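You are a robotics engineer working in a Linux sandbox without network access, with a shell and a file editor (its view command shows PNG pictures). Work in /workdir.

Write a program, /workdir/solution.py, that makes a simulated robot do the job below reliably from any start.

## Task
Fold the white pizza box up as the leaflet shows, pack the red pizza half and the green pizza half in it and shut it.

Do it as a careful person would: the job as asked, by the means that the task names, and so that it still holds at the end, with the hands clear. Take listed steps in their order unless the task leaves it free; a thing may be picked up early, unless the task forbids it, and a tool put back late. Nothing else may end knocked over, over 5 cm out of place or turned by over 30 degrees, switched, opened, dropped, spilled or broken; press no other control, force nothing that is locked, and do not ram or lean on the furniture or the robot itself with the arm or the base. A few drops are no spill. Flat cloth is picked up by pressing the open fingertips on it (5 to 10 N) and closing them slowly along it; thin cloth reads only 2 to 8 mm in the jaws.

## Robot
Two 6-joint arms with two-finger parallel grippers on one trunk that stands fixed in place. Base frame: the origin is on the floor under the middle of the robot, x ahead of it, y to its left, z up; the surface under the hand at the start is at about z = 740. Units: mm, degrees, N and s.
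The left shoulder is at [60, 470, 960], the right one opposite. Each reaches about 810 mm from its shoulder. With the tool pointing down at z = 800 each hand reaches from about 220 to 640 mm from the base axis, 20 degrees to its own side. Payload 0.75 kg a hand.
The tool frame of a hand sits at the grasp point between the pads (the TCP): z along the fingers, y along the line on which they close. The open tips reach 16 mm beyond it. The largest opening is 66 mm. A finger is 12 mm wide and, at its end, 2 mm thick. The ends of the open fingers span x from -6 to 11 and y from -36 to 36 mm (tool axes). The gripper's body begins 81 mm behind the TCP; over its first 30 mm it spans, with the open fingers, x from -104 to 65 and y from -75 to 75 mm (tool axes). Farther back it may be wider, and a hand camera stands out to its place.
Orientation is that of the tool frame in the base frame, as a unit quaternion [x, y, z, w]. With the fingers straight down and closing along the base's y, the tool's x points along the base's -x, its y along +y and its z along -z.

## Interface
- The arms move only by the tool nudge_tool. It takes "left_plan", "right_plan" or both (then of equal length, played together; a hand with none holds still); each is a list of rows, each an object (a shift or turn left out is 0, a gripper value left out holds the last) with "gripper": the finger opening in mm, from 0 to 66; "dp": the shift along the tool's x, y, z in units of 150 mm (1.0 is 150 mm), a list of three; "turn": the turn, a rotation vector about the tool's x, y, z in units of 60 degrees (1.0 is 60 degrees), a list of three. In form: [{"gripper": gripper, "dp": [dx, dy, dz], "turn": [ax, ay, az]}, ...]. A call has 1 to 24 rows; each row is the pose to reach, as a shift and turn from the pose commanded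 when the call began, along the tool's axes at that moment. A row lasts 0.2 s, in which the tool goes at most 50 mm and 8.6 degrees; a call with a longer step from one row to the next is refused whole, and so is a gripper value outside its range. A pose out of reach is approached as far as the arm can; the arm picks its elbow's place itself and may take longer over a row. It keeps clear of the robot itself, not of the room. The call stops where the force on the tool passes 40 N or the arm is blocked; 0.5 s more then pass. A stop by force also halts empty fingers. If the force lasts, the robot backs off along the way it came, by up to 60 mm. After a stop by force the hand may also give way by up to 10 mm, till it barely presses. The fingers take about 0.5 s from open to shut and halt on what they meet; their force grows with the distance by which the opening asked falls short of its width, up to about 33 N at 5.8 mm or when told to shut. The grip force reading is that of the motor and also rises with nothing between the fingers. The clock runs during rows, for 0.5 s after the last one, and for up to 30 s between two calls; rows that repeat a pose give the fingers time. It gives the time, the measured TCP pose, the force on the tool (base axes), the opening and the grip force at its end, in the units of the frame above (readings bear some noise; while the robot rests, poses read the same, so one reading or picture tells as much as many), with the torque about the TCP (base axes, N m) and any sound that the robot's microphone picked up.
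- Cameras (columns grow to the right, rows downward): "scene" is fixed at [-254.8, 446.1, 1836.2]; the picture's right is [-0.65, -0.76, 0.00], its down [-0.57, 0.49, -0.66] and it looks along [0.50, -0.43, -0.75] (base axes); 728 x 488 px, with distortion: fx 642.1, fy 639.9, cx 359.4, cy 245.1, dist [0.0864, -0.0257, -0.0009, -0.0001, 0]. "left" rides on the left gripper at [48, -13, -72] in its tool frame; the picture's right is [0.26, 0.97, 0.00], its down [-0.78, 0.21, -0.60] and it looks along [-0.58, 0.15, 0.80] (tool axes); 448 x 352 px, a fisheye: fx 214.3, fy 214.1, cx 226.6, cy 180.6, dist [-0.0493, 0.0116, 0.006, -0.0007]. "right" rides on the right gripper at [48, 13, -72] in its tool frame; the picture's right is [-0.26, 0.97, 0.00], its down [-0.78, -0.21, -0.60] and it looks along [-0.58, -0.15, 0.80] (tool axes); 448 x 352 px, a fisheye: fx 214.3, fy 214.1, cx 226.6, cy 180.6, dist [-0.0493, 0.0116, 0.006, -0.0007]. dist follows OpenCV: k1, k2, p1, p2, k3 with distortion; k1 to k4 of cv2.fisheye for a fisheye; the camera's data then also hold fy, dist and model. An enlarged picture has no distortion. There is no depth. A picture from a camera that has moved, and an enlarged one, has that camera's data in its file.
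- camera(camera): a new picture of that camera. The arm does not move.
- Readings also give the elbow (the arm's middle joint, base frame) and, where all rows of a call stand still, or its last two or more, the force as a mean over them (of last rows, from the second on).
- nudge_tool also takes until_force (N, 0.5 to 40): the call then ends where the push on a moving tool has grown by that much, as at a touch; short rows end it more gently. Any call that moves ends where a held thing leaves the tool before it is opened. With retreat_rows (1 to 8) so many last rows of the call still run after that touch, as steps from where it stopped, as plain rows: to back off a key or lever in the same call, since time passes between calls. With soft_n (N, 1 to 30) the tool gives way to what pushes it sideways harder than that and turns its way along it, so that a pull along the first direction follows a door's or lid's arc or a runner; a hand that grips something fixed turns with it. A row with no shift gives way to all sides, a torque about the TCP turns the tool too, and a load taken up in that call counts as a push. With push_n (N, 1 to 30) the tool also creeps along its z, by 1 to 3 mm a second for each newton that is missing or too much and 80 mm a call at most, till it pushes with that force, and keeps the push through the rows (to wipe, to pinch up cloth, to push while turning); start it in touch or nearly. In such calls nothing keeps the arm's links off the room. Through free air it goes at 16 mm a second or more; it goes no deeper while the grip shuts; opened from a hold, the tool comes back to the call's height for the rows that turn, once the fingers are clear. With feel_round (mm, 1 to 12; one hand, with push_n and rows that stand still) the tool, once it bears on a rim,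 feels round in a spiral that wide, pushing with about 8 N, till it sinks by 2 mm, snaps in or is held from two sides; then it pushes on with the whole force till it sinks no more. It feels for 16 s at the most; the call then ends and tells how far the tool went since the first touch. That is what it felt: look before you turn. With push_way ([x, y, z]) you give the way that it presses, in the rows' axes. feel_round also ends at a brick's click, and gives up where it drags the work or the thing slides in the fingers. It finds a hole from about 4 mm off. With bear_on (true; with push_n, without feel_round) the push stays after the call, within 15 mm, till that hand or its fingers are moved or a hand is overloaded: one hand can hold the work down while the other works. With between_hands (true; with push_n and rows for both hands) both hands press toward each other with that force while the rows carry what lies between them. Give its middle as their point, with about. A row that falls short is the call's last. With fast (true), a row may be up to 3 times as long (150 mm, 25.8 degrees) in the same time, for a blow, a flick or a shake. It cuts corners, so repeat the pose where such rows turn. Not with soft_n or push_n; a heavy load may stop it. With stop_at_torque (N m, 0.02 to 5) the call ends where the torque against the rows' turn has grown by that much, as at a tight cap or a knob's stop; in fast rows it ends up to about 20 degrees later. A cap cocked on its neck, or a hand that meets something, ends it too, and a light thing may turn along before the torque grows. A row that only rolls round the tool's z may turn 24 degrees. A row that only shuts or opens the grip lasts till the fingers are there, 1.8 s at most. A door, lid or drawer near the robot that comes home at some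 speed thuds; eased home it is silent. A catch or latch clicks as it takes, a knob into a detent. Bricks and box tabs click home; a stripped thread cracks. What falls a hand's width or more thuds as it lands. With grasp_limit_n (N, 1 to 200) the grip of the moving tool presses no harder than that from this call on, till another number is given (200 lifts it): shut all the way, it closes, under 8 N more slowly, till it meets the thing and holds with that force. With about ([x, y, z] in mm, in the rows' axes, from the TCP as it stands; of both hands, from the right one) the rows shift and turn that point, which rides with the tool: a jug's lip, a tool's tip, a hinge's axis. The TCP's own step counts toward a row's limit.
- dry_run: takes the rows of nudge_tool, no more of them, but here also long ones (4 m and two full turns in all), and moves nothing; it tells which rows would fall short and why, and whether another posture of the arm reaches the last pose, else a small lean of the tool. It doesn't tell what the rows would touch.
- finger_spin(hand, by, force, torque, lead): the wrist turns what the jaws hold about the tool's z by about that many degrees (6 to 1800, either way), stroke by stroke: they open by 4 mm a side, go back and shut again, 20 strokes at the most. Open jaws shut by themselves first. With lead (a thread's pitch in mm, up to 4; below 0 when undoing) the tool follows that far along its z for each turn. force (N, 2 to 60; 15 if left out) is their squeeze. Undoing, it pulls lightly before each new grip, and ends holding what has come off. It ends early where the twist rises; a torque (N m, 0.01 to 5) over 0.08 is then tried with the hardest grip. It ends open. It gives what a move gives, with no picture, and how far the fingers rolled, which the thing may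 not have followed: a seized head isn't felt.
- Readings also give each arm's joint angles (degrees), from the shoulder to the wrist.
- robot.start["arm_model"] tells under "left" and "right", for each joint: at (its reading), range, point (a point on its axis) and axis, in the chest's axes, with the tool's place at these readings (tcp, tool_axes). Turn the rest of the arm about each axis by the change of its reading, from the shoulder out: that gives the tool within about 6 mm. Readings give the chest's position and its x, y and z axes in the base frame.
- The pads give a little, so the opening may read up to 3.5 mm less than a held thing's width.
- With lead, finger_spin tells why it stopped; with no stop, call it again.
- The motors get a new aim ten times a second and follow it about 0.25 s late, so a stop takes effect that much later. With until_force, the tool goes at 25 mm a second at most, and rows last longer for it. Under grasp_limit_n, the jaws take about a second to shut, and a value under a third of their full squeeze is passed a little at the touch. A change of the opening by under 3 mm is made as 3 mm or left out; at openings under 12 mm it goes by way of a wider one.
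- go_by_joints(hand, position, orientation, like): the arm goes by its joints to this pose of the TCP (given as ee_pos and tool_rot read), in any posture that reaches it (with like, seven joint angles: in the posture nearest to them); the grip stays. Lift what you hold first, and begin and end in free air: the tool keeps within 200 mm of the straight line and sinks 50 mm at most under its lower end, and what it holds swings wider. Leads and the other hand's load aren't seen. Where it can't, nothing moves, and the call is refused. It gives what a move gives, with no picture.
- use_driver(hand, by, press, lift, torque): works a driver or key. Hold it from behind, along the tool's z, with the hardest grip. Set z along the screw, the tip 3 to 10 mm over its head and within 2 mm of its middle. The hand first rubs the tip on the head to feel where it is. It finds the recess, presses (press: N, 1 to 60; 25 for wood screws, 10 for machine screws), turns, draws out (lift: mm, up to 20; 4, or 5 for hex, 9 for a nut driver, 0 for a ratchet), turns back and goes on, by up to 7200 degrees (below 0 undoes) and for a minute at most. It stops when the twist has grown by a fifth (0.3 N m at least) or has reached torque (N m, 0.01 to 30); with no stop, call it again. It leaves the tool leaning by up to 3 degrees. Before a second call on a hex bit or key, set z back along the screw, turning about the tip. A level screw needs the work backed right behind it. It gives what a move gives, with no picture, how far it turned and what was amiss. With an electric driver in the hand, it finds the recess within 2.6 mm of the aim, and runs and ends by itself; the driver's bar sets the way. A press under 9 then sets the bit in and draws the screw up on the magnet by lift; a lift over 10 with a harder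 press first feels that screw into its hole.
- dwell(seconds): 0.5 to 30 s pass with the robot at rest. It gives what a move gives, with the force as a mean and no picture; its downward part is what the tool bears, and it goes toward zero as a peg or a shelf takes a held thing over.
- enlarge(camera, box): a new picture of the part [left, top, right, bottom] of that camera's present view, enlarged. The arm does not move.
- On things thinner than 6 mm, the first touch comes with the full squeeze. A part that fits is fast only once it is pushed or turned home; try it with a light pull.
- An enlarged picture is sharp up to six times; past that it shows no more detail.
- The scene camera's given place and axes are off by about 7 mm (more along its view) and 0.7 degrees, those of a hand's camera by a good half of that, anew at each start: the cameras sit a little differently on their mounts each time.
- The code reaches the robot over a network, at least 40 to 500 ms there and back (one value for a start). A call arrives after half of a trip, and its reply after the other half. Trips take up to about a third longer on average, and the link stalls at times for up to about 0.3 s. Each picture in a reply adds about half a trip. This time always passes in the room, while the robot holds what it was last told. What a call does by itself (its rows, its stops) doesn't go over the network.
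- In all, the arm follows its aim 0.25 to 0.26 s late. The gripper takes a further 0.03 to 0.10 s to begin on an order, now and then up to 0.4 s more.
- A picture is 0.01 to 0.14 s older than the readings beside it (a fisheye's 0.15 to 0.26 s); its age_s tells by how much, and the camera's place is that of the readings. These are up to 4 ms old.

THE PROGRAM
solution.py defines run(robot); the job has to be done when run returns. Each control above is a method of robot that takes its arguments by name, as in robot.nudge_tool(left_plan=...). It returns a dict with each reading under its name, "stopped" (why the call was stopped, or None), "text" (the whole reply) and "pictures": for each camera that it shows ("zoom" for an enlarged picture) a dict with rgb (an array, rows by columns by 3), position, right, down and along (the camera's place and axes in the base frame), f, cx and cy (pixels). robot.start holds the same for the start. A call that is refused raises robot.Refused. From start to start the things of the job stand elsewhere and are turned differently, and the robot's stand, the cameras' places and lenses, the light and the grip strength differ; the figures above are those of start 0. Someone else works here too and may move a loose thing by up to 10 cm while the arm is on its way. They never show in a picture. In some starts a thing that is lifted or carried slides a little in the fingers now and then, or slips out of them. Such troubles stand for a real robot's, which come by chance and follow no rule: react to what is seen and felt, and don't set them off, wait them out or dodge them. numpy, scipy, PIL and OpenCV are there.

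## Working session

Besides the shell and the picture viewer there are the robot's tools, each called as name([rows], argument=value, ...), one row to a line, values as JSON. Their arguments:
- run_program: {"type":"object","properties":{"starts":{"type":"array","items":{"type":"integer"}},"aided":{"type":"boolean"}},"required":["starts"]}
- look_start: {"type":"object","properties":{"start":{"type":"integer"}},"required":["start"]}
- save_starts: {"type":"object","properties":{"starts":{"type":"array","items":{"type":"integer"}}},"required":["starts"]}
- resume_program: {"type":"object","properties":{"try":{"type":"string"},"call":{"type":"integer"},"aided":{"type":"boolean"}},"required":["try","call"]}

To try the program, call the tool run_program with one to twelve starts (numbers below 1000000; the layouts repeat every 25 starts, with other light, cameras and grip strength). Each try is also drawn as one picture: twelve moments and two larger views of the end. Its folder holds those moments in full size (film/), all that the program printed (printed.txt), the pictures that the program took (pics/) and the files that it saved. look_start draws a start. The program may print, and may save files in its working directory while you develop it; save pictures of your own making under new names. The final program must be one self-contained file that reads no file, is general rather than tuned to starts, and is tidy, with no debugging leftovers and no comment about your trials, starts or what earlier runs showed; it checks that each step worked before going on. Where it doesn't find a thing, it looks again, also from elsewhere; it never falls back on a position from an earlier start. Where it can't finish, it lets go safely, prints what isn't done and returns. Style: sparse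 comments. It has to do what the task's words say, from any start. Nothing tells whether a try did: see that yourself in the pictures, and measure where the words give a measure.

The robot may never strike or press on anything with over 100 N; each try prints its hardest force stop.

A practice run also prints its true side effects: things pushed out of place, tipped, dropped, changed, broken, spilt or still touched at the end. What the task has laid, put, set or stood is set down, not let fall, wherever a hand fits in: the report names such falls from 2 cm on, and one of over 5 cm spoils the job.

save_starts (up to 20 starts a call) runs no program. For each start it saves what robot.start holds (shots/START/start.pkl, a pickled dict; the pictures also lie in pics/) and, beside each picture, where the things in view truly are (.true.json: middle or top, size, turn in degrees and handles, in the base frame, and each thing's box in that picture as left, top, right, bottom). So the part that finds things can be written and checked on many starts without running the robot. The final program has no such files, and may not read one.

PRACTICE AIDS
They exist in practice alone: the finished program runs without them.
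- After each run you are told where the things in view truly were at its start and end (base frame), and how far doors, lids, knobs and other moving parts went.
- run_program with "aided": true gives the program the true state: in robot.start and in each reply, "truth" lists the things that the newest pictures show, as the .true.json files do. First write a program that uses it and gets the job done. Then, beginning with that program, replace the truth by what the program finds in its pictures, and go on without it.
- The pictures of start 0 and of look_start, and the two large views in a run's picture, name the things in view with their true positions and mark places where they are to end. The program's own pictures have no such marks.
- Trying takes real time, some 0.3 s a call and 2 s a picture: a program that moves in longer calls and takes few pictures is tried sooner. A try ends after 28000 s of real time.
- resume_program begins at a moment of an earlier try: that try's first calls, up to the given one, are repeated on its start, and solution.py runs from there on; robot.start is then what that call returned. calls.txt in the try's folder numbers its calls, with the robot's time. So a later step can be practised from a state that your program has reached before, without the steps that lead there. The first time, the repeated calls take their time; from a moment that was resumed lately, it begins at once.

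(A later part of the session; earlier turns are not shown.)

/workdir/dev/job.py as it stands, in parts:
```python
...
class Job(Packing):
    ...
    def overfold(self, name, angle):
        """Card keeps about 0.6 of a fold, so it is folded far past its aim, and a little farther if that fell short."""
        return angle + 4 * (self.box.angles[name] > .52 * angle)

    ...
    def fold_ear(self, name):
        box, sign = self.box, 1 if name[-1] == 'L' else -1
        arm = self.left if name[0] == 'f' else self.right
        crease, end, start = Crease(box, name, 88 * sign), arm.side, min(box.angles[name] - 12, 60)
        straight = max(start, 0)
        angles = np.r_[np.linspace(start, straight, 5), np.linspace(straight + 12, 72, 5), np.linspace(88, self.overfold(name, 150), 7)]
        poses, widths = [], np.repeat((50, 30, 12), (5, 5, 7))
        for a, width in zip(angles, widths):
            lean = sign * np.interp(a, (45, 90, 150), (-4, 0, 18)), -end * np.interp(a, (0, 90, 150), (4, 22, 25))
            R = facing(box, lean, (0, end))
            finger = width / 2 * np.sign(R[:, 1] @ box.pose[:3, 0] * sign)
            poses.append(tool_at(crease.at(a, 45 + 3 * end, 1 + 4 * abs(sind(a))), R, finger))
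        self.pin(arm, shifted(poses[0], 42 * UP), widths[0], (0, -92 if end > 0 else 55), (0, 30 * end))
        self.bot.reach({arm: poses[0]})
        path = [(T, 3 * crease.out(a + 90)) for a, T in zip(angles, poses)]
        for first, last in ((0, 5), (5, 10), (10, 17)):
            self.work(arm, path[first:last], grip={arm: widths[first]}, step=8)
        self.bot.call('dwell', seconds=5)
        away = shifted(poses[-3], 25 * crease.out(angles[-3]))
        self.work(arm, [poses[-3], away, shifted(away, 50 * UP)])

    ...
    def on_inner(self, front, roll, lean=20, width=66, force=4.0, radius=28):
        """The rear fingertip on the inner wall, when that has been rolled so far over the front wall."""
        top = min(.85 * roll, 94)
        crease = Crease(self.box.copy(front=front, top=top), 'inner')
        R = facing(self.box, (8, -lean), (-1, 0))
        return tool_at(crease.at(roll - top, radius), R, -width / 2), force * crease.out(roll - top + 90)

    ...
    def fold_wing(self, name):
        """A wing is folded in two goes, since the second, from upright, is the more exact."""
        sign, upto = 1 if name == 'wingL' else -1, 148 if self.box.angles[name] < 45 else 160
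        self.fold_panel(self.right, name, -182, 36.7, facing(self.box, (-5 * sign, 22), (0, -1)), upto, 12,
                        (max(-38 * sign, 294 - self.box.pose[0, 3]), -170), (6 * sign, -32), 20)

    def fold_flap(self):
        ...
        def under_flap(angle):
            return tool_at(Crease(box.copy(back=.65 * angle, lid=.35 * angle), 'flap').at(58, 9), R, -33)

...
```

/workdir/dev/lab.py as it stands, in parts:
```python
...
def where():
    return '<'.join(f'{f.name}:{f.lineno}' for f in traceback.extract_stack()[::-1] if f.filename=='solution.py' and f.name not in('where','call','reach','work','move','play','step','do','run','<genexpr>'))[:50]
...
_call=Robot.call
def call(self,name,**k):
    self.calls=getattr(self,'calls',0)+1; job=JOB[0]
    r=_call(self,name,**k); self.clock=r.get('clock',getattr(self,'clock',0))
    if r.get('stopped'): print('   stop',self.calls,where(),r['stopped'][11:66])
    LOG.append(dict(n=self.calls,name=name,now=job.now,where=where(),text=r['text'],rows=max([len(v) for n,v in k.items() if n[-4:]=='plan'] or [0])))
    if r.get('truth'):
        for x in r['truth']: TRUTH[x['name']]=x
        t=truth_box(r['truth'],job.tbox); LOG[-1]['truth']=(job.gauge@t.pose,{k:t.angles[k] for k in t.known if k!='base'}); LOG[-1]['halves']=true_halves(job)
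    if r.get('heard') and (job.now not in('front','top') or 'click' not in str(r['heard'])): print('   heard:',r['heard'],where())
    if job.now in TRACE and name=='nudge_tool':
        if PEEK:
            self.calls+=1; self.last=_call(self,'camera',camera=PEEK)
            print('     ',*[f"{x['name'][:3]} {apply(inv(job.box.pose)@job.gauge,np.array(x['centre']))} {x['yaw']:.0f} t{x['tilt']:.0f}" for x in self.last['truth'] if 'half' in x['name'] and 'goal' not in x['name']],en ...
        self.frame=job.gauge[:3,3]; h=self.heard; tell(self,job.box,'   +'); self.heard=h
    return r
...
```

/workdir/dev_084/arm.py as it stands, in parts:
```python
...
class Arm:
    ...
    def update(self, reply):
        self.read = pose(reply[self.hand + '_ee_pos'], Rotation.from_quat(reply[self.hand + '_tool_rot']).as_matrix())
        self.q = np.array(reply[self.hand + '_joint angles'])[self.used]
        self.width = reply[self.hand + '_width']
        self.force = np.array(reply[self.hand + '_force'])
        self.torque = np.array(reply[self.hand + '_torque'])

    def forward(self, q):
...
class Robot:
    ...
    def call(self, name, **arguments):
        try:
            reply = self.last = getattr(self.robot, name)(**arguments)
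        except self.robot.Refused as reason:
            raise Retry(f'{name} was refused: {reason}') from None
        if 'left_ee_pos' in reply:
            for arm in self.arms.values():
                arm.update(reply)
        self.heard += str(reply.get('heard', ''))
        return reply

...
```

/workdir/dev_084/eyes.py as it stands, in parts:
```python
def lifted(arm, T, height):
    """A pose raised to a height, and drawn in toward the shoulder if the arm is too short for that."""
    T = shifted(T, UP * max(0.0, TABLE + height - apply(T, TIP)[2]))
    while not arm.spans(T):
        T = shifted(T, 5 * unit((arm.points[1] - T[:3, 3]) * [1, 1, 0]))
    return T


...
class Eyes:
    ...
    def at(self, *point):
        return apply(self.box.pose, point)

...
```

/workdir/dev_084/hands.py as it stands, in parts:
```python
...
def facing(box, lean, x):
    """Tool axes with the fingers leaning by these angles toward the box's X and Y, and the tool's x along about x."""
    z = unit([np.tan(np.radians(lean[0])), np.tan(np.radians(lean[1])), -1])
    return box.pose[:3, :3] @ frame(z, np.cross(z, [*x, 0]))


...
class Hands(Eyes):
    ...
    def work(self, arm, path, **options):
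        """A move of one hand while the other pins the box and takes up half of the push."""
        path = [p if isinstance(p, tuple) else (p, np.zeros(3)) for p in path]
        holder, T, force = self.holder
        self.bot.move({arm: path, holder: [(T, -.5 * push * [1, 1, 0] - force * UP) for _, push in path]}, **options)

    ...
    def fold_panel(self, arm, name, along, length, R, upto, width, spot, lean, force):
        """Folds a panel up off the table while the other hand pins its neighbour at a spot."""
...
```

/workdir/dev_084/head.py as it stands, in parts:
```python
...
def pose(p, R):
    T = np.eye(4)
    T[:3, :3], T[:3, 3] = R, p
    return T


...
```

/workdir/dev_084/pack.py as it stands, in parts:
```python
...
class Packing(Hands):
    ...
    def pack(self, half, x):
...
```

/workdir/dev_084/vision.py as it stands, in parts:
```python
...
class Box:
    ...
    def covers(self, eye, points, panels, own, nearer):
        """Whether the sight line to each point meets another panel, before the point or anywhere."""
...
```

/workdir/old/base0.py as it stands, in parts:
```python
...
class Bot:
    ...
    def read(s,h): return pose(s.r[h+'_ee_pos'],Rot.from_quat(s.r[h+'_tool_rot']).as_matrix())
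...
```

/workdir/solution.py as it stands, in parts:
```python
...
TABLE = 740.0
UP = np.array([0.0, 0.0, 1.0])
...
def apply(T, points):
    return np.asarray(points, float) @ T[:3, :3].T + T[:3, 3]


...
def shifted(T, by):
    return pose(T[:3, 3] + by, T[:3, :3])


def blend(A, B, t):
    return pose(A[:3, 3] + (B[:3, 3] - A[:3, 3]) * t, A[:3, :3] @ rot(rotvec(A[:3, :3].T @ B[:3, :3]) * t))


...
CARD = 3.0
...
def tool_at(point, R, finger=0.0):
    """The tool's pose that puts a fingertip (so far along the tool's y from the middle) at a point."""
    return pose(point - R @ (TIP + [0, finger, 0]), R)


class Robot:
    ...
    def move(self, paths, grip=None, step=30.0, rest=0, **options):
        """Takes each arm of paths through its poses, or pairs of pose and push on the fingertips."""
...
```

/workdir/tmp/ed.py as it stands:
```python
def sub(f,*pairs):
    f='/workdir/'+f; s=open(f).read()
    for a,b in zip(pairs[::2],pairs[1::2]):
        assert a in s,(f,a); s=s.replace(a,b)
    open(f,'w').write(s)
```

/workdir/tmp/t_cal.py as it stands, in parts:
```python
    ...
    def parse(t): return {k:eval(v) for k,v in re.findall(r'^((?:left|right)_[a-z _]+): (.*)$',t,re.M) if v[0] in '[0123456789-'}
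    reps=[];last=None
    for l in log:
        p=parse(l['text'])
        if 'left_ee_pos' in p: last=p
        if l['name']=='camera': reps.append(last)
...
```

View /workdir/runs/086_start424/film.png

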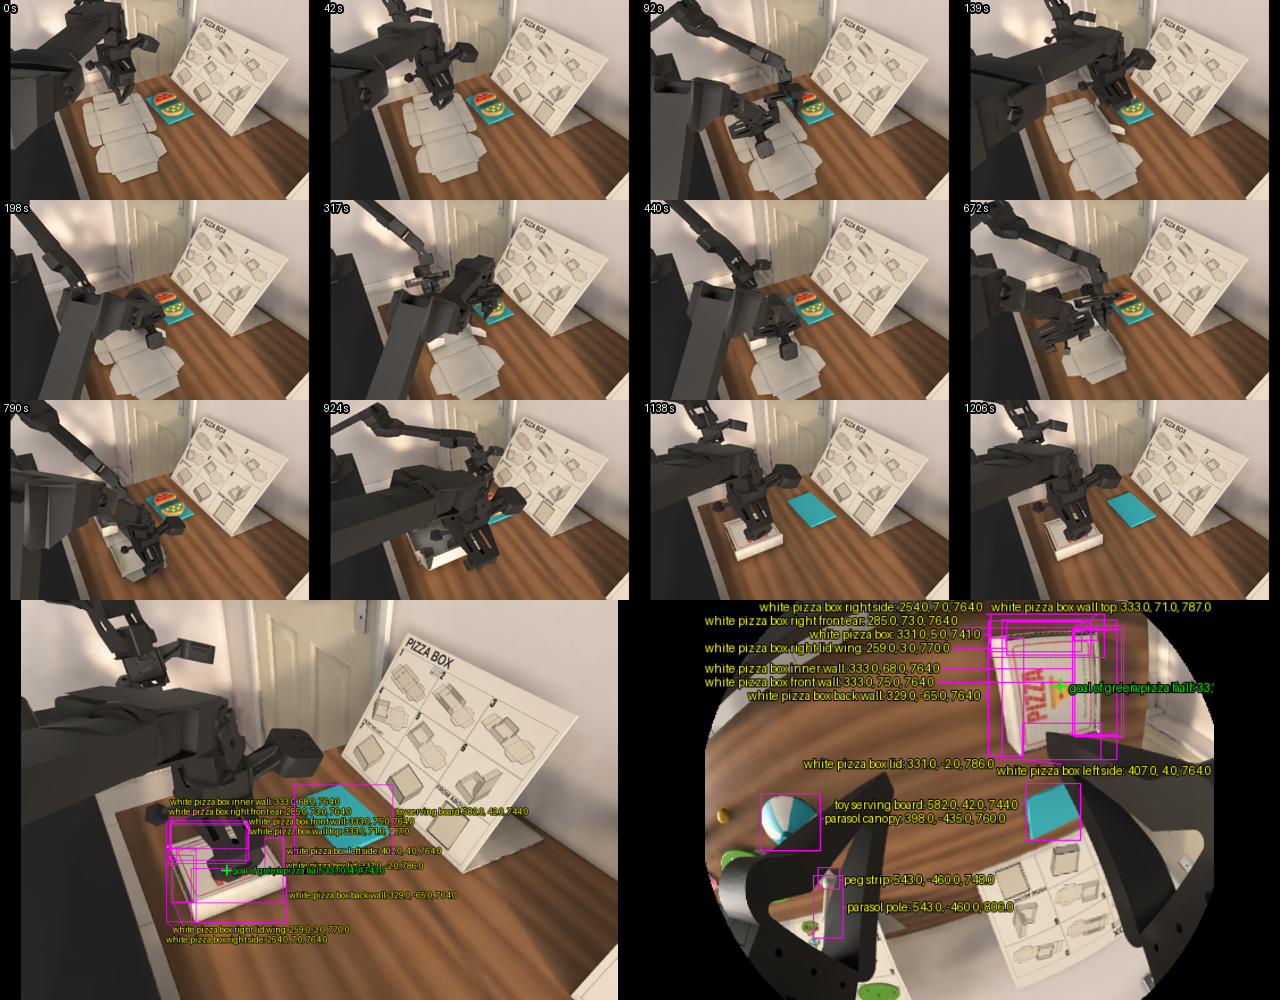

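```bash
cd /workdir && python3 - <<'E'
import sys; sys.path.insert(0,'tmp')
from ed import sub
import inspect; print(inspect.getsource(sub))
p='dev/job.py'; s=open(p).read()
old='''        """A wing is folded in two goes, since the second, from upright, is the more exact."""
        sign, upto = 1 if name == 'wingL' else -1, 148 if self.box.angles[name] < 45 else 160
        self.fold_panel(self.right, name, -182, 36.7, facing(self.box, (-5 * sign, 22), (0, -1)), upto, 12,
                        (max(-38 * sign, 294 - self.box.pose[0, 3]), -170), (6 * sign, -32), 20)
'''
new='''        sign, upto = (1, 152) if name == 'wingL' else (-1, 158)
        self.fold_panel(self.right, name, -182, 36.7, facing(self.box, (-5 * sign, 22), (0, -1)), self.overfold(name, upto), 12,
                        (max(-38 * sign, 294 - self.box.pose[0, 3]), -170), (6 * sign, -32), 20)
'''
assert old in s; open(p,'w').write(s.replace(old,new))
E
cat dev/vision.py dev/find.py
```

```text
def sub(f,*pairs):
    f='/workdir/'+f; s=open(f).read()
    for a,b in zip(pairs[::2],pairs[1::2]):
        assert a in s,(f,a); s=s.replace(a,b)
    open(f,'w').write(s)



# ---------------------------------------------------------------- pictures
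def sample(image, uv):
    return map_coordinates(image, [uv[..., 1], uv[..., 0]], order=1, mode='nearest')


def ramp(x, low, high):
    return np.clip((x - low) / (high - low), 0, 1)


class View:
    """A picture, its camera's pose, and the pixels that the robot itself hides."""

    def __init__(self, picture, place=None, slack=(7.0, .7)):
        self.data, self.slack = picture, slack
        self.rgb = picture['rgb'].astype(np.float32)
        axes = np.array([picture['right'], picture['down'], picture['along']]).T
        self.given = pose(picture['position'], Rotation.from_matrix(axes).as_matrix())
        self.pose = self.given if place is None else place @ self.given
        self.pale = cv2.GaussianBlur(self.rgb.min(axis=2), (0, 0), .7) + 12
        self.height, self.width = self.pale.shape
        r, g, b = np.moveaxis(cv2.GaussianBlur(self.rgb, (0, 0), 1) + 1, -1, 0)
        self.colours = {'card': ramp(b / r, .58, .76) * ramp(r / g, .65, .8) * ramp(g, 30, 60),
                        'red': ramp(r / g, 1.85, 2.4) * ramp(r, 35, 55),
                        'green': ramp(g / r, .92, 1.15) * ramp(g / b, 1.25, 1.6) * ramp(g, 25, 45),
                        'wood': ramp(r / b, 1.4, 1.8) * ramp(r, 25, 45),
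                        'board': ramp(b / r, 1.2, 1.7) * ramp(g / r, 1.2, 1.7) * ramp(b, 25, 45)}
        self.hidden = np.zeros(self.pale.shape, np.uint8)
        if picture.get('model') == 'fisheye':
            rows, columns = np.indices(self.pale.shape)
            self.hidden[np.hypot(columns - picture['cx'], rows - picture['cy']) > 1.0 * picture['f']] = 1

    def project(self, points, at=None):
        data, at = self.data, self.pose if at is None else at
        x, y, z = np.moveaxis((points - at[:3, 3]) @ at[:3, :3], -1, 0)
        if data.get('model') == 'fisheye':
            r = np.hypot(x, y) + 1e-9
            angle = np.arctan2(r, z)
            scale = angle * np.polyval([*data['dist'][::-1], 1], np.minimum(angle, 1.3) ** 2) / r
            x, y = x * scale, y * scale
        else:
            x, y = x / np.maximum(z, 1), y / np.maximum(z, 1)
            if data.get('model') == 'radial':
                k1, k2, p1, p2, k3 = data['dist']
                r2 = np.minimum(x * x + y * y, 1.5)
                scale = 1 + r2 * (k1 + r2 * (k2 + r2 * k3))
                x, y = (x * scale + 2 * p1 * x * y + p2 * (r2 + 2 * x * x),
                        y * scale + 2 * p2 * x * y + p1 * (r2 + 2 * y * y))
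        return np.stack([data['f'] * x + data['cx'], data.get('fy', data['f']) * y + data['cy']], -1)

    def hide(self, hulls, margin=3):
        mask = np.zeros_like(self.hidden)
        for hull in hulls:
            points = np.vstack([t * hull[:, None] + (1 - t) * hull for t in (.25, .5)]).reshape(-1, 3)
            ahead = unit(points - self.pose[:3, 3]) @ self.pose[:3, 2] > .15
            if ahead.sum() > 2:
                cv2.fillConvexPoly(mask, cv2.convexHull(self.project(points[ahead]).round().astype(np.int32)), 1)
        self.hidden |= cv2.dilate(mask, np.ones((2 * margin + 1,) * 2, np.uint8))

    def shows(self, uv):
        u, v = np.moveaxis(uv.round().astype(int), -1, 0)
        inside = (u > 2) & (u < self.width - 3) & (v > 2) & (v < self.height - 3)
        return inside & (self.hidden[v.clip(0, self.height - 1), u.clip(0, self.width - 1)] == 0)

    def normals(self, points, along, out, at=None):
        """The pixels of edge points and the edges' outward normals in the picture."""
        uv = self.project(points, at)
        n = unit(self.project(points + .3 * along, at) - uv + 1e-9)[:, ::-1] * [1, -1]
        return uv, n * np.sign(((self.project(points + .3 * out, at) - uv) * n).sum(1))[:, None]


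def find_edges(image, uv, n, reach, either=False):
    """How far out along each normal the picture falls from bright to dark, and how steeply."""
    s = np.arange(-reach - 1, reach + 1.1, .5)
    profile = sample(image, uv[:, None] + s[:, None] * n[:, None])
    fall = (profile[:, :-2] - profile[:, 2:]) / np.maximum(profile[:, :-2], profile[:, 2:]) ** .5
    fall = fall / profile.max(1)[:, None] ** .5
    fall = np.where(np.reshape(either, (-1, 1)), abs(fall), fall)
    s = s[1:-1]
    k = np.argmax(np.minimum(fall, .25 + .3 * fall) * np.exp(-.7 * (s / reach) ** 2), 1).clip(1, len(s) - 2)
    a, b, c = (fall[np.arange(len(k)), k + i] for i in (-1, 0, 1))
    return s[k] + .5 * np.clip(.5 * (a - c) / np.minimum(a - 2 * b + c, -1e-6), -1, 1), b


def finger_edges(width):
    """Points on the fingers' outline as their own camera sees it, with tangents and outward ways."""
    lines = [((-1.4, 0, 16.5), (8.2, 0, 16.5), 8, (0, -1, 1)), ((-1.4, 0, 16.5), (-13.8, 3.4, -18.5), 14, (-1, -1, 0)),
             ((8.2, 2.8, 16.5), (14.3, 15.5, -13.5), 14, (1, 1, .3))]
    rows = np.array([(np.add(a, np.subtract(b, a) * t) + [0, width / 2, 0], unit(np.subtract(b, a)), out)
                     for a, b, count, out in lines for t in np.linspace(.12, .88, count)])
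    return np.moveaxis(np.vstack([rows, rows * [1, -1, 1]]), 1, 0)


def fit_mount(view, arm):
    """How the hand camera sits on its mount, from the fingers' outline: estimate and information matrix."""
    points, along, out = finger_edges(arm.width)
    mount = inv(arm.read) @ view.given
    dark = 1000 / (cv2.GaussianBlur(view.rgb.max(axis=2), (0, 0), .6) + 25)
    coarse = np.log(cv2.GaussianBlur(dark, (0, 0), 1.5))
    shifts = np.stack(np.meshgrid(*[np.arange(-24, 25, 2)] * 2), -1).reshape(-1, 1, 2)
    options = []
    for depth in range(-15, 16, 3):
        uv, n = view.normals(points, along, out, mount @ small([0, 0, depth, 0, 0, 0]))
        score = np.clip(sample(coarse, uv + shifts - 3 * n) - sample(coarse, uv + shifts + 3 * n), -.3, .4).sum(1)
        options.append((score.max(), [*(-.47 * shifts[score.argmax(), 0]), depth, 0, 0, 0]))
    x = np.array(max(options)[1], float)
    bright = -1000 / dark
    prior = np.diag(1 / MOUNT_SPREAD ** 2)
    for reach in (6, 4, 3, 2, 2):
        uv, n = view.normals(points, along, out, mount @ small(x))
        d, strength = find_edges(bright - bright.min() + 20, uv, n, reach)
        J = np.stack([((view.project(points, mount @ small(x + .01 * e)) - uv) * n).sum(1) / .01 for e in np.eye(6)], 1)
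        w = (strength > .02) / (1 + (d / (.25 * reach)) ** 2)
        information = J.T @ (J * w[:, None])
        x = x + np.linalg.solve(information + prior, J.T @ (w * d) - prior @ x)
    return x, information


MOUNT_SPREAD = np.array([3, 3, 6, .25, .25, .25])


class Box:
    """Where the box stands and how far each crease is folded, in degrees."""

    def __init__(self, place, angles=None):
        self.pose = place
        self.angles = dict.fromkeys(HINGES, 0.0) | (angles or {})

    def copy(self, **angles):
        return Box(self.pose.copy(), self.angles | angles)

    def panels(self):
        return {name: self.pose @ T for name, T in panel_poses(self.angles).items()}

    def points(self):
        return np.vstack([apply(T, FACES[name]) for name, T in self.panels().items()])

    def covers(self, eye, points, panels, own, nearer):
        """Whether the sight line to each point meets another panel, before the point or anywhere."""
        met = np.zeros(len(points), bool)
        for k, name in enumerate(NAMES):
            local = inv(panels[name])
            e, p = apply(local, eye), apply(local, points)
            face = np.sign(e[2]) * CARD / 2
            t = (e[2] - face) / np.where(abs(e[2] - p[:, 2]) < 1e-6, 1e-6, e[2] - p[:, 2])
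            test = np.flatnonzero((t > 0) & (own != k) & ~met & ((t < .995) | (not nearer)))
            met[test] = within(PANELS[name][3], (e + t[test, None] * (p[test] - e))[:, :2])
        return met

    def edges(self, view):
        """The edge points that a view should show: panel, place, pixel, normal toward the dark, and whether faint."""
        panels, eye = self.panels(), view.pose[:3, 3]
        T = np.array([panels[name] for name in NAMES])[EDGE_PANEL]
        middle = np.einsum('nij,nj->ni', T[:, :3, :3], EDGE_AT) + T[:, :3, 3]
        keep = view.shows(view.project(middle)) & ((middle - eye) @ view.pose[:3, 2] > 10)
        own, crease, T, middle = EDGE_PANEL[keep], EDGE_CREASE[keep], T[keep], middle[keep]
        out, sight = np.einsum('nij,nj->ni', T[:, :3, :3], EDGE_OUT[keep]), unit(eye - middle)
        along, facing = np.cross(T[:, :3, 2], out), (T[:, :3, 2] * sight).sum(1)
        face = T[:, :3, 2] * np.where(facing < 0, -1, 1)[:, None]
        aside = unit(np.cross(along, sight))
        aside *= np.sign((aside * out).sum(1) + 1e-9)[:, None]
        pixel = np.linalg.norm(middle - eye, axis=1)[:, None] / view.data['f']
        # A cut edge shows as a dark strip, which has a second border where card lies behind it.
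        strip = ~crease & (CARD * (out * sight).sum(1) > .7 * pixel[:, 0])
        near, far = middle + CARD / 2 * np.where(crease[:, None], aside, face), middle - CARD / 2 * face
        backed = self.covers(eye, np.where(strip[:, None], far, near) + aside * (.5 + pixel), panels, own, False)
        seen = ~self.covers(eye, near - aside * pixel, panels, own, True) & ~self.covers(eye, near + aside * .3, panels, own, True)
        first = seen & ~(backed & crease) & (abs(facing) > .12)
        second = seen & strip & backed & ~self.covers(eye, far + aside * (.5 + pixel), panels, own, True)
        points = np.vstack([near[first], far[second]])
        uv, n = view.normals(points, np.vstack([along[first], along[second]]), np.vstack([aside[first], -aside[second]]))
        return np.r_[own[first], own[second]], points, uv, n, np.r_[(backed & ~strip)[first], np.zeros(second.sum(), bool)]

    def mask(self, view):
        mask = np.zeros_like(view.hidden)
        for k, T in enumerate(self.panels().values()):
            outline = view.project(apply(T, OUTLINES[k]))
            cv2.fillPoly(mask, [(outline * 8).astype(np.int32)], 1, shift=3)
        return (mask > 0) & (view.hidden == 0)

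    def evidence(self, views):
        """How strongly the pictures' edges and colours speak for this shape and place."""
        total = 0.0
        for view in views:
            _, _, uv, n, faint = self.edges(view)
            d, strength = find_edges(view.pale, uv, n, 2, faint)
            hit = np.clip(strength / np.where(faint, .04, .08), 0, 1) * np.exp(-.15 * d ** 2)
            total += (np.where(faint, .4, 1) * (2 * hit - .9)).sum() + .03 * (view.colours['card'][self.mask(view)] - .6).sum()
        return total


def lineage(name):
    return [] if name == 'base' else [name] + lineage(PANELS[name][0])


MOVES = np.array([[hinge in lineage(name) for hinge in HINGES] for name in NAMES])


def fit_box(box, views, spread, reaches=(8, 6, 4, 3, 2, 2)):
    """Fits the box and the cameras to the pictures' edges.

    spread says how unsure the box is: 'shift', 'turn', 'lift', 'tilt' and the creases by name.
    Gives each view's share of matching edge points and the information matrix of all unknowns.
    """
    loose = [spread.get(k, .01) for k in ('shift', 'shift', 'lift', 'tilt', 'tilt', 'turn', *HINGES)]
    size = len(loose)
    prior = np.diag(1 / np.r_[loose, np.repeat([view.slack for view in views], 3)] ** 2)
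    x = np.zeros(len(prior))
    for reach in reaches:
        panels = box.panels()
        creases = [(panels[h][:3, :3] @ [PANELS[h][2][1], -PANELS[h][2][0], 0], apply(panels[h], [*PANELS[h][1], 0]))
                   for h in HINGES]
        rows, found, weights, marks = [], [], [], []
        for k, view in enumerate(views):
            own, points, uv, n, faint = box.edges(view)
            zoom = max(1.0, view.data['f'] / np.linalg.norm(box.pose[:3, 3] - view.pose[:3, 3]) / 1.3)
            d, strength = find_edges(view.pale, uv, n, round(reach * zoom), faint)
            G = np.stack([((view.project(points + .1 * e) - uv) * n).sum(1) / .1 for e in np.eye(3)], 1)
            J = np.zeros((len(d), len(x)))
            J[:, :3], J[:, 3:6] = G, np.radians(np.cross(points - box.pose[:3, 3], G))
            for j, (axis, origin) in enumerate(creases):
                J[:, 6 + j] = MOVES[own, j] * np.radians(np.cross(points - origin, G) @ axis)
            J[:, size + 6 * k:size + 6 * k + 6] = -np.hstack([G, np.radians(np.cross(points - view.pose[:3, 3], G))])
            good = (strength * zoom ** .5 > np.where(faint, .03, .06)) & view.shows(uv + d[:, None] * n)
            rows.append(J / zoom), found.append(d / zoom), weights.append(good * np.where(faint, .3, 1.0))
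            marks.append(np.c_[own, faint, np.linalg.norm(points - view.pose[:3, 3], axis=1)])
        J, d, weight, step = np.vstack(rows), np.concatenate(found), np.concatenate(weights), np.zeros(len(x))
        for _ in range(4):
            w = weight / (1 + ((d - J @ step) / (.22 * reach)) ** 2)
            information = J.T @ (J * w[:, None])
            step = np.linalg.solve(information + prior, J.T @ (w * d) - prior @ x)
        x += step
        box.pose = pose(box.pose[:3, 3] + step[:3], rot(np.radians(step[3:6])) @ box.pose[:3, :3])
        for name, change in zip(HINGES, step[6:size]):
            box.angles[name] += change
        for view, change in zip(views, step[size:].reshape(-1, 6)):
            view.pose = pose(view.pose[:3, 3] + change[:3], rot(np.radians(change[3:])) @ view.pose[:3, :3])
    return Fit(np.vstack(marks), (weight > 0) & (abs(d - J @ step) < 1.0), information)


class Fit:
    def __init__(self, marks, matches, information):
        self.panel, self.clear, self.weight = marks[:, 0], marks[:, 1] == 0, (100 / marks[:, 2]) ** 2
        self.matches, self.information = matches, information

    def share(self, *names):
        """The share of these panels' clear edge points that the pictures bear out, near ones counting more, and their number."""
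        chosen = self.clear & np.isin(self.panel, [NAMES.index(name) for name in names or NAMES])
        return self.weight[chosen & self.matches].sum() / (self.weight[chosen].sum() + 1e-9), chosen.sum()


def contrast(box, view, poses):
    """How well the box's edges fall on the picture's, with the camera at each of these poses."""
    _, points, _, n, faint = box.edges(view)
    coarse = np.log(cv2.GaussianBlur(view.pale, (0, 0), 1.7))
    uv, n = np.array([view.project(points[~faint], at) for at in poses]), n[~faint]
    return (np.clip(sample(coarse, uv - 2.5 * n) - sample(coarse, uv + 2.5 * n), -.1, .4) * view.shows(uv)).sum(1)


def aim_camera(box, view, span):
    """Turns the camera of a view, by up to span degrees, till the box's edges fall on the picture's."""
    grid = np.arange(-span, span + .1)
    poses = [view.pose @ small([0, 0, 0, a, b, c]) for a in grid for b in grid for c in grid[1::3]]
    view.pose = poses[contrast(box, view, poses).argmax()]


CELL = 4.0
AREA = np.stack(np.meshgrid(np.arange(120, 800, CELL), np.arange(-480, 480, CELL)), -1)


def from_above(views, colour, height, unseen=0.0):
    """How much of a colour the views show over a level plane."""
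    points = np.dstack([AREA, np.full(AREA.shape[:2], TABLE + height)])
    total, count = .1 * unseen, .1
    for view in views:
        uv = view.project(points)
        shown = view.shows(uv) & ((points - view.pose[:3, 3]) @ view.pose[:3, 2] > 0)
        total, count = total + sample(view.colours[colour], uv) * shown, count + shown
    return (total / count).astype(np.float32)


def find_shape(points, colour, views, turns, rim, unseen, allowed=True):
    """How well the points can cover a colour that ends around them, and the place on the table where they do."""
    levels, size = (points[:, 2] / 8).round().astype(int), int(np.linalg.norm(points, axis=1).max() / CELL) + rim + 2
    maps = {level: from_above(views, colour, 8 * level, unseen) for level in set(levels)}
    best = -np.inf, None
    for turn in turns:
        cells = (points @ rot(UP * np.radians(turn)).T / CELL).round().astype(int) + size
        kernels = {level: np.zeros((2 * size + 1,) * 2, np.float32) for level in maps}
        for level, kernel in kernels.items():
            np.add.at(kernel, tuple(cells[levels == level, 1::-1].T), 1 / len(cells))
        covered = cv2.morphologyEx(np.uint8(sum(kernels.values()) > 0), cv2.MORPH_CLOSE, np.ones((3, 3)))
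        ring = cv2.dilate(covered, np.ones((2 * rim + 1,) * 2)) - covered
        kernels[levels.min()] -= ring / ring.sum()
        score = sum(cv2.filter2D(maps[level], -1, kernels[level], borderType=cv2.BORDER_CONSTANT) for level in maps)
        k = np.unravel_index(np.where(allowed, score, -1).argmax(), score.shape)
        if score[k] > best[0]:
            best = score[k], planar(*AREA[k], turn)
    return best


def find_box(box, views, radius, turn):
    """A box of this shape where it best covers what looks like card, within a radius and a turn of its place."""
    points = apply(inv(box.pose), box.points())
    points[:, 2] = 24 * (points[:, 2] / 24).round()
    turns, near = heading(box.pose) + np.arange(-turn, turn + 1, 3), np.linalg.norm(AREA - box.pose[:2, 3], axis=2) < radius
    return Box(find_shape(points, 'card', views, turns, 6, .35, near)[1], box.angles)


def slide_box(box, views):
    """The box shifted to where its edges fall best on the pictures'."""
    shifts = [np.array([x, y, 0]) for x, y in product(range(-80, 81, 4), repeat=2)]
    score = sum(contrast(box, view, [shifted(view.pose, -by) for by in shifts]) for view in views)
    return Box(shifted(box.pose, shifts[score.argmax()]), box.angles)


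def near_edge(views, colour, height):
    """How far out the largest patch of a colour begins, or 0 if there is none."""
    _, labels, stats, _ = cv2.connectedComponentsWithStats(np.uint8(from_above(views, colour, height) > .4))
    sizes = stats[1:, cv2.CC_STAT_AREA]
    return AREA[labels == 1 + sizes.argmax(), 0].min() if sizes.max(initial=0) > 200 else 0


LOOSE = {'shift': 5, 'turn': 3, 'lift': .5, 'tilt': .2} | dict.fromkeys(HINGES, 3)


def shapes(box, name):
    """The shapes that are worth trying for a panel and those that hang on it."""
    if name == 'front':
        # The front wall stays upright only while its tabs hold it.
        loose = product(range(0, 67, 6), ((0, 0), (15, 0), (15, 18), (35, 5), (55, 10), (55, 35), (55, 62)))
        return [{'front': a, 'top': b, 'inner': c} for a, (b, c) in [*loose, (90, (80, 100))]]
    if name == 'back':
        return [{'back': a, 'lid': b} for a in range(0, 91, 5) for b in range(-6, 97, 6)]
    if name[:4] == 'side' and box.angles['fear' + name[-1]] < 45:
        return [{name: a, 'fear' + name[-1]: b, 'bear' + name[-1]: b} for a in range(0, 111, 4) for b in (0, -38)]
    return [{name: a} for a in range(-60 * ('ear' in name), 125, 4)]


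class Reading:
    """A guess of the box's shape and place after it has been fitted to the pictures."""

    def __init__(self, guess, views, locked):
        self.box, self.views = guess.copy(), [copy(view) for view in views]
        self.fit = fit_box(self.box, self.views, {name: LOOSE[name] for name in LOOSE if name not in locked})
        self.share, self.count = self.fit.share()
        self.sound = self.share > .48 and self.count > 120
        self.score = self.box.evidence(self.views)
        self.box.pose = planar(*self.box.pose[:2, 3], heading(self.box.pose))

    def doubts(self, *names):
        share, count = self.fit.share(*names)
        return share < .5 and count > 8


def read_box(guesses, views, worked, locked, radius):
    """The best reading of the pictures, with all angles tried for the creases just worked on and any that fit badly."""
    best = max((Reading(guess, views, locked) for guess in guesses), key=lambda reading: reading.score)
    if best.share < .65:
        found = [find_box(guess, views, radius, 45) for guess in guesses]
        found += [slide_box(guess, views) for guess in guesses + found]
        best = max([best] + [Reading(guess, views, locked) for guess in found], key=lambda reading: reading.score)
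    for name, *others in (('front', 'top', 'inner'), ('back', 'lid'), *([n] for n in HINGES[5:])):
        if name not in locked and (name in worked or best.doubts(name) or any(map(best.doubts, others))):
            shape = max(shapes(best.box, name), key=lambda shape: best.box.copy(**shape).evidence(best.views))
            other = Reading(best.box.copy(**shape), views, locked)
            if other.score > best.score + (40 if name == 'front' else 2 if name in worked else 8):
                best = other
    return best
```

```bash
cd /workdir && cat dev/pizza.py dev/cal.py; python3 -m pyflakes --version; python3 -c "import vulture"
```

```text
# ---------------------------------------------------------------- the pizza halves
def sauce_outline():
    """Points round the sauce on a half, with tangents and outward ways."""
    arc = np.array([(cosd(a), sind(a), 0) for a in np.linspace(-84, 84, 36)])
    cut = np.array([(-23.7, y, 16) for y in np.linspace(-39, 39, 24)])
    out = np.vstack([arc, np.tile([-1, 0, 0], (len(cut), 1))])
    return np.vstack([43.3 * arc + [-25, 0, 16], cut]), np.cross(UP, out), out


SAUCE_EDGE = sauce_outline()
SAUCE = np.array([(x - 25, y, 16) for x in range(2, 44, 2) for y in range(-44, 45, 2) if np.hypot(x, y) < 43], float)


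class Half:
    """A pizza half. Its frame lies under the middle of it, with x toward the round side."""

    def __init__(self, name, place):
        self.name, self.pose, self.share = name, place, 0.0

    def outline(self):
        angles = np.linspace(-90, 90, 19)
        return apply(self.pose, np.c_[49.5 * cosd(angles) - 25, 49.5 * sind(angles), np.full(19, 16)])

    def packed(self, box):
        """Whether it lies flat and lengthwise on the base, clear of where the wings and the flap will go."""
        x, y, z = apply(inv(box.pose), self.outline()).T
        return np.ptp(x) < 70 and abs(x).max() < 67 and y.max() < 59 and y.min() > -68 and z.max() < CARD + 24

    def fit(self, views, box, lift=3.0, tilt=3.0):
        """Fits the pose, and a small shift of each picture, to the sauce's outline; share tells how much of it is borne out."""
        prior = np.diag(1 / np.r_[10, 10, lift, tilt, tilt, 10, [1.0, 1.0] * len(views)] ** 2)
        x, panels = np.zeros(len(prior)), box.panels()
        for reach in (12, 9, 6, 4, 3, 2, 2):
            points, along, out = apply(self.pose, SAUCE_EDGE[0]), *(v @ self.pose[:3, :3].T for v in SAUCE_EDGE[1:])
            rows, found, weights, shown = [], [], [], []
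            for view, own, shift in zip(views, np.eye(len(views)), x[6:].reshape(-1, 2)):
                eye = view.pose[:3, 3]
                zoom = max(1.0, view.data['f'] / np.linalg.norm(self.pose[:3, 3] - eye))
                uv, n = view.normals(points, along, out)
                G = np.stack([((view.project(points + .1 * e) - uv) * n).sum(1) / .1 / zoom for e in np.eye(3)], 1)
                uv += shift * zoom
                d, strength = find_edges(view.colours[self.name] + .3, uv, n, round(reach * zoom))
                shown.append(view.shows(uv) & ~box.covers(eye, points, panels, -1, True))
                rows.append(np.hstack([G, np.radians(np.cross(points - self.pose[:3, 3], G)), np.kron(own, n)])), found.append(d / zoom)
                weights.append(shown[-1] & (strength * zoom > .1) & view.shows(uv + d[:, None] * n))
            J, d, weight, step = np.vstack(rows), np.concatenate(found), np.concatenate(weights), np.zeros(len(x))
            for _ in range(4):
                w = weight / (1 + ((d - J @ step) / (.3 * reach)) ** 2)
                step = np.linalg.solve(J.T @ (J * w[:, None]) + prior, J.T @ (w * d) - prior @ x)
            x += step
            self.pose = pose(self.pose[:3, 3] + step[:3], rot(np.radians(step[3:6])) @ self.pose[:3, :3])
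        self.share = (weight & (abs(d - J @ step) < 1.2)).sum() / max(np.sum(shown), 45)
        if self.pose[2, 2] > cosd(8):
            self.pose = pose(self.pose[:3, 3], rot(UP * np.radians(heading(self.pose))))
        return self


def find_half(name, views, box):
    """A half wherever it lies or leans, or None. Other things may have its colour, so several patches are tried."""
    best, untried = None, True
    for _ in range(4):
        score, patch = find_shape(SAUCE + 5 * UP, name, views, range(0, 360, 30), 3, 0, untried)
        if score < .05 or best and best.share > .8:
            break
        near = np.linalg.norm(AREA - patch[:2, 3], axis=2) < 70
        untried, least = untried & ~near, .55 if np.linalg.norm(gap(box.pose, patch)[:2]) < 300 else .72
        for height, lift, tilt in ((5, 2, 1.5), (5, 8, 15), (22, 8, 15), (40, 8, 15)):
            place = find_shape(SAUCE + height * UP, name, views, range(0, 360, 10), 3, 0, near)[1]
            half = Half(name, shifted(place, height * UP)).fit(views, box, lift, tilt)
            if half.share > (best.share + .12 if best else least):
                best = half
    return best


# ---------------------------------------------------------------- looking
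def hand_view(bot, arm, slack=(.7, .2)):
    picture = bot.call('camera', camera=arm.hand)['pictures'][arm.hand]
    view = View(picture, arm.error(arm.q), slack)
    view.pose = view.pose @ small(arm.mount)
    view.hide(arm.parts()[:3] + bot.other(arm).parts())
    return view


def scene_view(bot):
    view = View(bot.call('camera', camera='scene')['pictures']['scene'])
    view.hide(bot.left.parts() + bot.right.parts())
    return view


def tilted(lean, y):
    """Tool axes with the fingers leaning by these angles toward x and y, and closing along about y."""
    return frame([np.tan(np.radians(lean[0])), np.tan(np.radians(lean[1])), -1], y)


def viewpoint(arm, box, lean, roll, x, y, height):
    """A pose over the blank, made more upright where it would stretch the wrist out."""
    point = apply(box.pose, [x, arm.side * y - 50, height])
    point[0] = max(point[0], 290)
    poses = [tool_at(point, tilted(np.multiply(lean, [share, -arm.side * share]), [arm.side * sind(roll), cosd(roll), 0]))
             for share in (1, .8, .6, .4, .2)]
    return next((T for T in poses if arm.follows([T], 28)), poses[-1])


def learn_offsets(box, sights, mounts):
    """Fits both arms' offsets and the box's place to where the cameras were found; gives each sight's misfit."""
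    spread = np.r_[20, 20, 3, np.tile(np.r_[1, .4, .5, 2.5, 2, 2.5, 2.5, 2.5, 2.5, MOUNT_SPREAD], 2)]
    floor = np.diag(np.repeat([.4, .1], 3) ** 2)

    def misfits(x):
        moved = box.pose @ small([x[0], x[1], 0, 0, 0, x[2]]) @ inv(box.pose)
        out = [x / spread]
        for arm, values in zip(mounts, x[3:].reshape(2, -1)):
            arm.offsets, arm.base, arm.mount = np.split(values, [6, 9])
            for mount, information in mounts[arm]:
                out.append(np.linalg.cholesky(information / len(mounts[arm]) + 1e-3 * np.eye(6)).T @ (arm.mount - mount))
        for arm, q, view, information in sights:
            miss = gap(arm.error(q) @ view.given @ small(arm.mount), moved @ view.pose)
            out.append(np.linalg.solve(np.linalg.cholesky(np.linalg.inv(information + 1e-3 * np.eye(6)) + floor), miss))
        return np.concatenate(out)

    x = least_squares(misfits, np.zeros(len(spread)), loss='soft_l1', f_scale=2).x
    left_over = misfits(x)[-6 * len(sights):].reshape(-1, 6)
    box.pose = box.pose @ small([x[0], x[1], 0, 0, 0, x[2]])
    return np.sqrt((left_over ** 2).mean(1))


def calibrate(bot, box):
    """Learns the arms' offsets from pictures of the flat blank in several postures. Tells whether these agree."""
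    shots, mounts = [], {arm: [] for arm in bot.arms.values()}
    for place in (((5, 20), 45, -20, 130, 140), ((-15, 30), 85, 0, 120, 95), ((25, 25), 10, -30, 120, 80),
                  ((5, 28), 125, 20, 115, 85), ((0, 8), 80, -30, 125, 60)):
        bot.move({arm: viewpoint(arm, box, *place) for arm in mounts}, rest=2)
        for arm in mounts:
            view = hand_view(bot, arm, slack=(15, 4))
            shots.append((arm, arm.q, view))
            mounts[arm].append(fit_mount(view, arm))
    for span in (12, 4):
        sights = []
        for arm, q, view in shots:
            view.pose = arm.error(q) @ view.given @ small(arm.mount)
            aim_camera(box, view, span)
            fit = fit_box(box.copy(), [view], {}, (10, 8, 6, 4, 3, 2, 2))
            if fit.share()[0] > .6 and fit.share()[1] > 100:
                sights.append((arm, q, view, fit.information[-6:, -6:]))
        if len(sights) < 5:
            return False
        misfits = learn_offsets(box, sights, mounts)
    for arm in mounts:
        arm.goal = arm.true
    agreeing = Counter(sight[0] for sight, misfit in zip(sights, misfits) if misfit < 3)
    return min(agreeing[arm] for arm in mounts) >= 4
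python3.13: No module named pyflakes
Traceback (most recent call last):
  File "<string>", line 1, in <module>
    import vulture
ModuleNotFoundError: No module named 'vulture'
```

```bash
cd /workdir && ./mk final && cat > tmp/unused.py <<'E'
import ast,re,collections
s=open('/workdir/solution.py').read(); t=ast.parse(s)
loads=collections.Counter(); attrs=collections.Counter()
for n in ast.walk(t):
    if isinstance(n,ast.Name) and isinstance(n.ctx,ast.Load): loads[n.id]+=1
    if isinstance(n,ast.Attribute) and isinstance(n.ctx,ast.Load): attrs[n.attr]+=1
for n in ast.walk(t):
    if isinstance(n,(ast.FunctionDef,ast.ClassDef)) and not loads[n.name] and not attrs[n.name] and n.name[:2]!='__': print('unused def',n.name,n.lineno)
    if isinstance(n,ast.Attribute) and isinstance(n.ctx,ast.Store) and not attrs[n.attr]: print('unused attr',n.attr,n.lineno)
    if isinstance(n,(ast.Import,ast.ImportFrom)):
        for a in n.names:
            if not loads[a.asname or a.name]: print('unused import',a.name)
    if isinstance(n,ast.FunctionDef):
        L={m.id for m in ast.walk(n) if isinstance(m,ast.Name) and isinstance(m.ctx,ast.Load)}
        S={m.id for m in ast.walk(n) if isinstance(m,ast.Name) and isinstance(m.ctx,ast.Store)}|{a.arg for a in n.args.args}
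        u=S-L-{'_','self'}
        if u: print('unused local',n.name,n.lineno,u)
for n in t.body:
    if isinstance(n,ast.Assign):
        for m in ast.walk(n.targets[0]):
            if isinstance(m,ast.Name) and not loads[m.id]: print('unused const',m.id)
L=s.split('\n'); print(len(L),'lines; longest',max(map(len,L)), sum(len(l)>130 for l in L),'over 130')
E
python3 tmp/unused.py; grep -n "#" solution.py | cut -c1-160; grep -n "print(" solution.py
```

```text
unused def run 1770
unused attr torque 235
unused attr last 333
1780 lines; longest 137 9 over 130
32:# ---------------------------------------------------------------- geometry
105:# ---------------------------------------------------------------- the box
106:# Box frame: origin on the table under the middle of the base, +Y to the front wall, +X to the left side.
192:# ---------------------------------------------------------------- the arms
193:TIP = np.array([3.4, 0.0, 16.5])                        # middle of the shut fingertips, tool axes
194:FRICTION = np.array([.29, .58, .36, .13, .10, .27])     # degrees by which each joint trails its aim
195:SAG = np.array([0, .135, .135, 0, 0, 0])                # degrees per N m of the arm's own weight
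196:GIVE = np.array([.55, .27, .25, .6, .25, 3.0])          # degrees per N m of a load
403:                # Card that gives way between the fingers reads as a lost hold: take up the pushes again and go on.
442:# ---------------------------------------------------------------- pictures
603:        # A cut edge shows as a dark strip, which has a second border where card lies behind it.
770:        # The front wall stays upright only while its tabs hold it.
812:# ---------------------------------------------------------------- the pizza halves
886:# ---------------------------------------------------------------- looking
987:    SWEEP = (-20, 110, -140, -20)       # the y of the places from which a thing is searched for
1107:# ---------------------------------------------------------------- handling card
1108:STAND = np.array([(182, y, 835) for y in range(-400, 401, 10)])     # the front edge of the robot's stand
1182:        # The hand is twisted a little, so that the fingertip's lowest corner meets the edge first.
1230:        # The opening narrows about the standing tool, so that the working finger never backs off.
1308:# ---------------------------------------------------------------- packing
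1309:CARRY = 57.0                                                        # a carried half's height over the table
1310:SLOT = 35.0                                                         # how far from the box's middle the first half lies
1339:            # Beside the near wall the hand leans away from it, so that the half comes down on its inner edge.
1415:            # The stretched arm hangs low, so its height is made good before the half crosses the wall.
1425:            # A half that is still held up high is taken back, not let fall.
1447:# ---------------------------------------------------------------- the job
1520:        # Pushed close to its crease, the inner wall stays straight and the wall's top takes the bend.
1545:        # The tabs drag on the base: squeeze low and lift a little till both walls meet.
1555:                # With a light grip the fingers slide down the walls and take the tabs along into their slots.
1618:                # The box slides with the hand that cups it.
1633:        # The back wall has to be upright before the wings come down beside its ears.
1678:        # A fingertip needs some table to stand on beside the near side.
1681:            # A side that is folded all the way bends its ears outward, and those need room before the board.
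1028:                print(f'withdrawing: {reason}')
1752:            print(f'{name}: {reason}')
1776:        print(f'Giving up: {reason}.')
1779:    print(f'Not done: {", ".join(job.undone())}.' if job.undone() else 'The box is folded, packed and shut.')
```

```bash
cd /workdir && grep -n "\.last\|\.torque" dev/dbg.py dev/lab.py fake.py | cut -c1-140; python3 - <<'E'
import sys; sys.path.insert(0,'tmp')
from ed import sub
sub('dev/arm.py',"        self.torque = np.array(reply[self.hand + '_torque'])\n","","reply = self.last = getattr","reply = getattr")
sub('dev/lab.py',"r=_call(self,name,**k);","r=self.last=_call(self,name,**k);")
sub('dev/vision.py',"> 1.0 * picture['f']]","> picture['f']]",
    "    return x, information\n\n\nMOUNT_SPREAD = np.array([3, 3, 6, .25, .25, .25])\n","    return x, information\n",
    "def finger_edges(width):","MOUNT_SPREAD = np.array([3, 3, 6, .25, .25, .25])\n\n\ndef finger_edges(width):",
    "    Gives each view's share of matching edge points and the information matrix of all unknowns.\n","",
    "class Fit:\n","class Fit:\n    \"\"\"Which edge points a fit has matched, and the information matrix of all its unknowns.\"\"\"\n\n")
sub('dev/pack.py','''CARRY = 57.0                                                        # a carried half's height over the table
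SLOT = 35.0                                                         # how far from the box's middle the first half lies
GRIP = 20
''','''CARRY = 57.0    # a carried half's height over the table
SLOT = 35.0     # how far from the box's middle the first half lies
GRIP = 20       # newtons on a half
''')
sub('dev/pizza.py',"rows.append(np.hstack([G, np.radians(np.cross(points - self.pose[:3, 3], G)), np.kron(own, n)])), found.append(d / zoom)\n",
"rows.append(np.hstack([G, np.radians(np.cross(points - self.pose[:3, 3], G)), np.kron(own, n)]))\n                found.append(d / zoom)\n")
sub('dev/vision.py',"            rows.append(J / zoom), found.append(d / zoom), weights.append(good * np.where(faint, .3, 1.0))\n",
"            rows.append(J / zoom)\n            found.append(d / zoom)\n            weights.append(good * np.where(faint, .3, 1.0))\n")
E
./mk final && python3 tmp/unused.py && awk 'length>130{print NR": "$0}' solution.py
```

```text
dev/dbg.py:23:    r=bot.call('camera',camera=look) if look else bot.last
dev/lab.py:47:            self.calls+=1; self.last=_call(self,'camera',camera=PEEK)
dev/lab.py:48:            print('     ',*[f"{x['name'][:3]} {apply(inv(job.box.pose)@job.gauge,np.array(x['centre']))} {x['yaw']:.0f} t{x['t
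unused def run 1773
1783 lines; longest 137 8 over 130
606:         seen = ~self.covers(eye, near - aside * pixel, panels, own, True) & ~self.covers(eye, near + aside * .3, panels, own, True)
1010:             self.bot.move({arm: lifted(arm, shifted(arm.goal, rise * UP * (arm.goal[2, 3] < TABLE + 120)), height) for arm in targets})
1263:             points = [apply(blend(self.box.pose, target, t), (np.clip(305 - nearest, 0, 60), y, CARD)) for t in np.linspace(0, 1, 5)]
1473:         angles = np.r_[np.linspace(start, straight, 5), np.linspace(straight + 12, 72, 5), np.linspace(88, self.overfold(name, 150), 7)]
1524:         self.work(arm, [self.on_inner(90, roll, 23 - roll / 40, 66, 4 + roll / 35, 13) for roll in range(15, 106, 15)], step=4, rest=8)
1525:         self.work(arm, [self.on_inner(90, roll, 20, 66, force, radius) for roll, force, radius in ((110, 5, 22), (120, 4, 33))], step=4)
1598:         self.work(arm, [shifted(under_flap(0), -4 * forward)] + [(under_flap(a), 7 * forward + UP) for a in range(0, 41, 4)], step=8)
1624:                 self.bot.move({arm: (tool_at(self.at(0, y + slid, z), R), -4 * forward), right: (T, push + 3 * forward)}, step=3, rest=2)
```

```bash
cd /workdir && python3 - <<'E'
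import sys; sys.path.insert(0,'tmp')
from ed import sub
sub('dev/vision.py',"""        seen = ~self.covers(eye, near - aside * pixel, panels, own, True) & ~self.covers(eye, near + aside * .3, panels, own, True)
""","""        seen = ~self.covers(eye, near - aside * pixel, panels, own, True)
        seen &= ~self.covers(eye, near + aside * .3, panels, own, True)
""")
sub('dev/eyes.py',"""            self.bot.move({arm: lifted(arm, shifted(arm.goal, rise * UP * (arm.goal[2, 3] < TABLE + 120)), height) for arm in targets})
""","""            risen = {arm: shifted(arm.goal, rise * UP * (arm.goal[2, 3] < TABLE + 120)) for arm in targets}
            self.bot.move({arm: lifted(arm, T, height) for arm, T in risen.items()})
""")
sub('dev/hands.py',"""            points = [apply(blend(self.box.pose, target, t), (np.clip(305 - nearest, 0, 60), y, CARD)) for t in np.linspace(0, 1, 5)]
""","""            spot = np.clip(305 - nearest, 0, 60), y, CARD
            points = [apply(blend(self.box.pose, target, t), spot) for t in np.linspace(0, 1, 5)]
""")
sub('dev/job.py',"""        straight = max(start, 0)
        angles = np.r_[np.linspace(start, straight, 5), np.linspace(straight + 12, 72, 5), np.linspace(88, self.overfold(name, 150), 7)]
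""","""        straight, upto = max(start, 0), self.overfold(name, 150)
        angles = np.r_[np.linspace(start, straight, 5), np.linspace(straight + 12, 72, 5), np.linspace(88, upto, 7)]
""",
"""        self.work(arm, [self.on_inner(90, roll, 23 - roll / 40, 66, 4 + roll / 35, 13) for roll in range(15, 106, 15)], step=4, rest=8)
        self.work(arm, [self.on_inner(90, roll, 20, 66, force, radius) for roll, force, radius in ((110, 5, 22), (120, 4, 33))], step=4)
""","""        arc = [self.on_inner(90, roll, 23 - roll / 40, 66, 4 + roll / 35, 13) for roll in range(15, 106, 15)]
        self.work(arm, arc, step=4, rest=8)
        self.work(arm, [self.on_inner(90, 110, 20, 66, 5, 22), self.on_inner(90, 120, 20, 66, 4, 33)], step=4)
""",
"""        self.work(arm, [shifted(under_flap(0), -4 * forward)] + [(under_flap(a), 7 * forward + UP) for a in range(0, 41, 4)], step=8)
""","""        arc = [(under_flap(a), 7 * forward + UP) for a in range(0, 41, 4)]
        self.work(arm, [shifted(under_flap(0), -4 * forward)] + arc, step=8)
""",
"""                self.bot.move({arm: (tool_at(self.at(0, y + slid, z), R), -4 * forward), right: (T, push + 3 * forward)}, step=3, rest=2)
""","""                leading = tool_at(self.at(0, y + slid, z), R), -4 * forward
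                self.bot.move({arm: leading, right: (T, push + 3 * forward)}, step=3, rest=2)
""")
E
./mk final && python3 tmp/unused.py && rm -rf dev_087 && cp -r dev dev_087 && cp solution.py final_087.py
```

```text
unused def run 1779
1789 lines; longest 130 0 over 130
```

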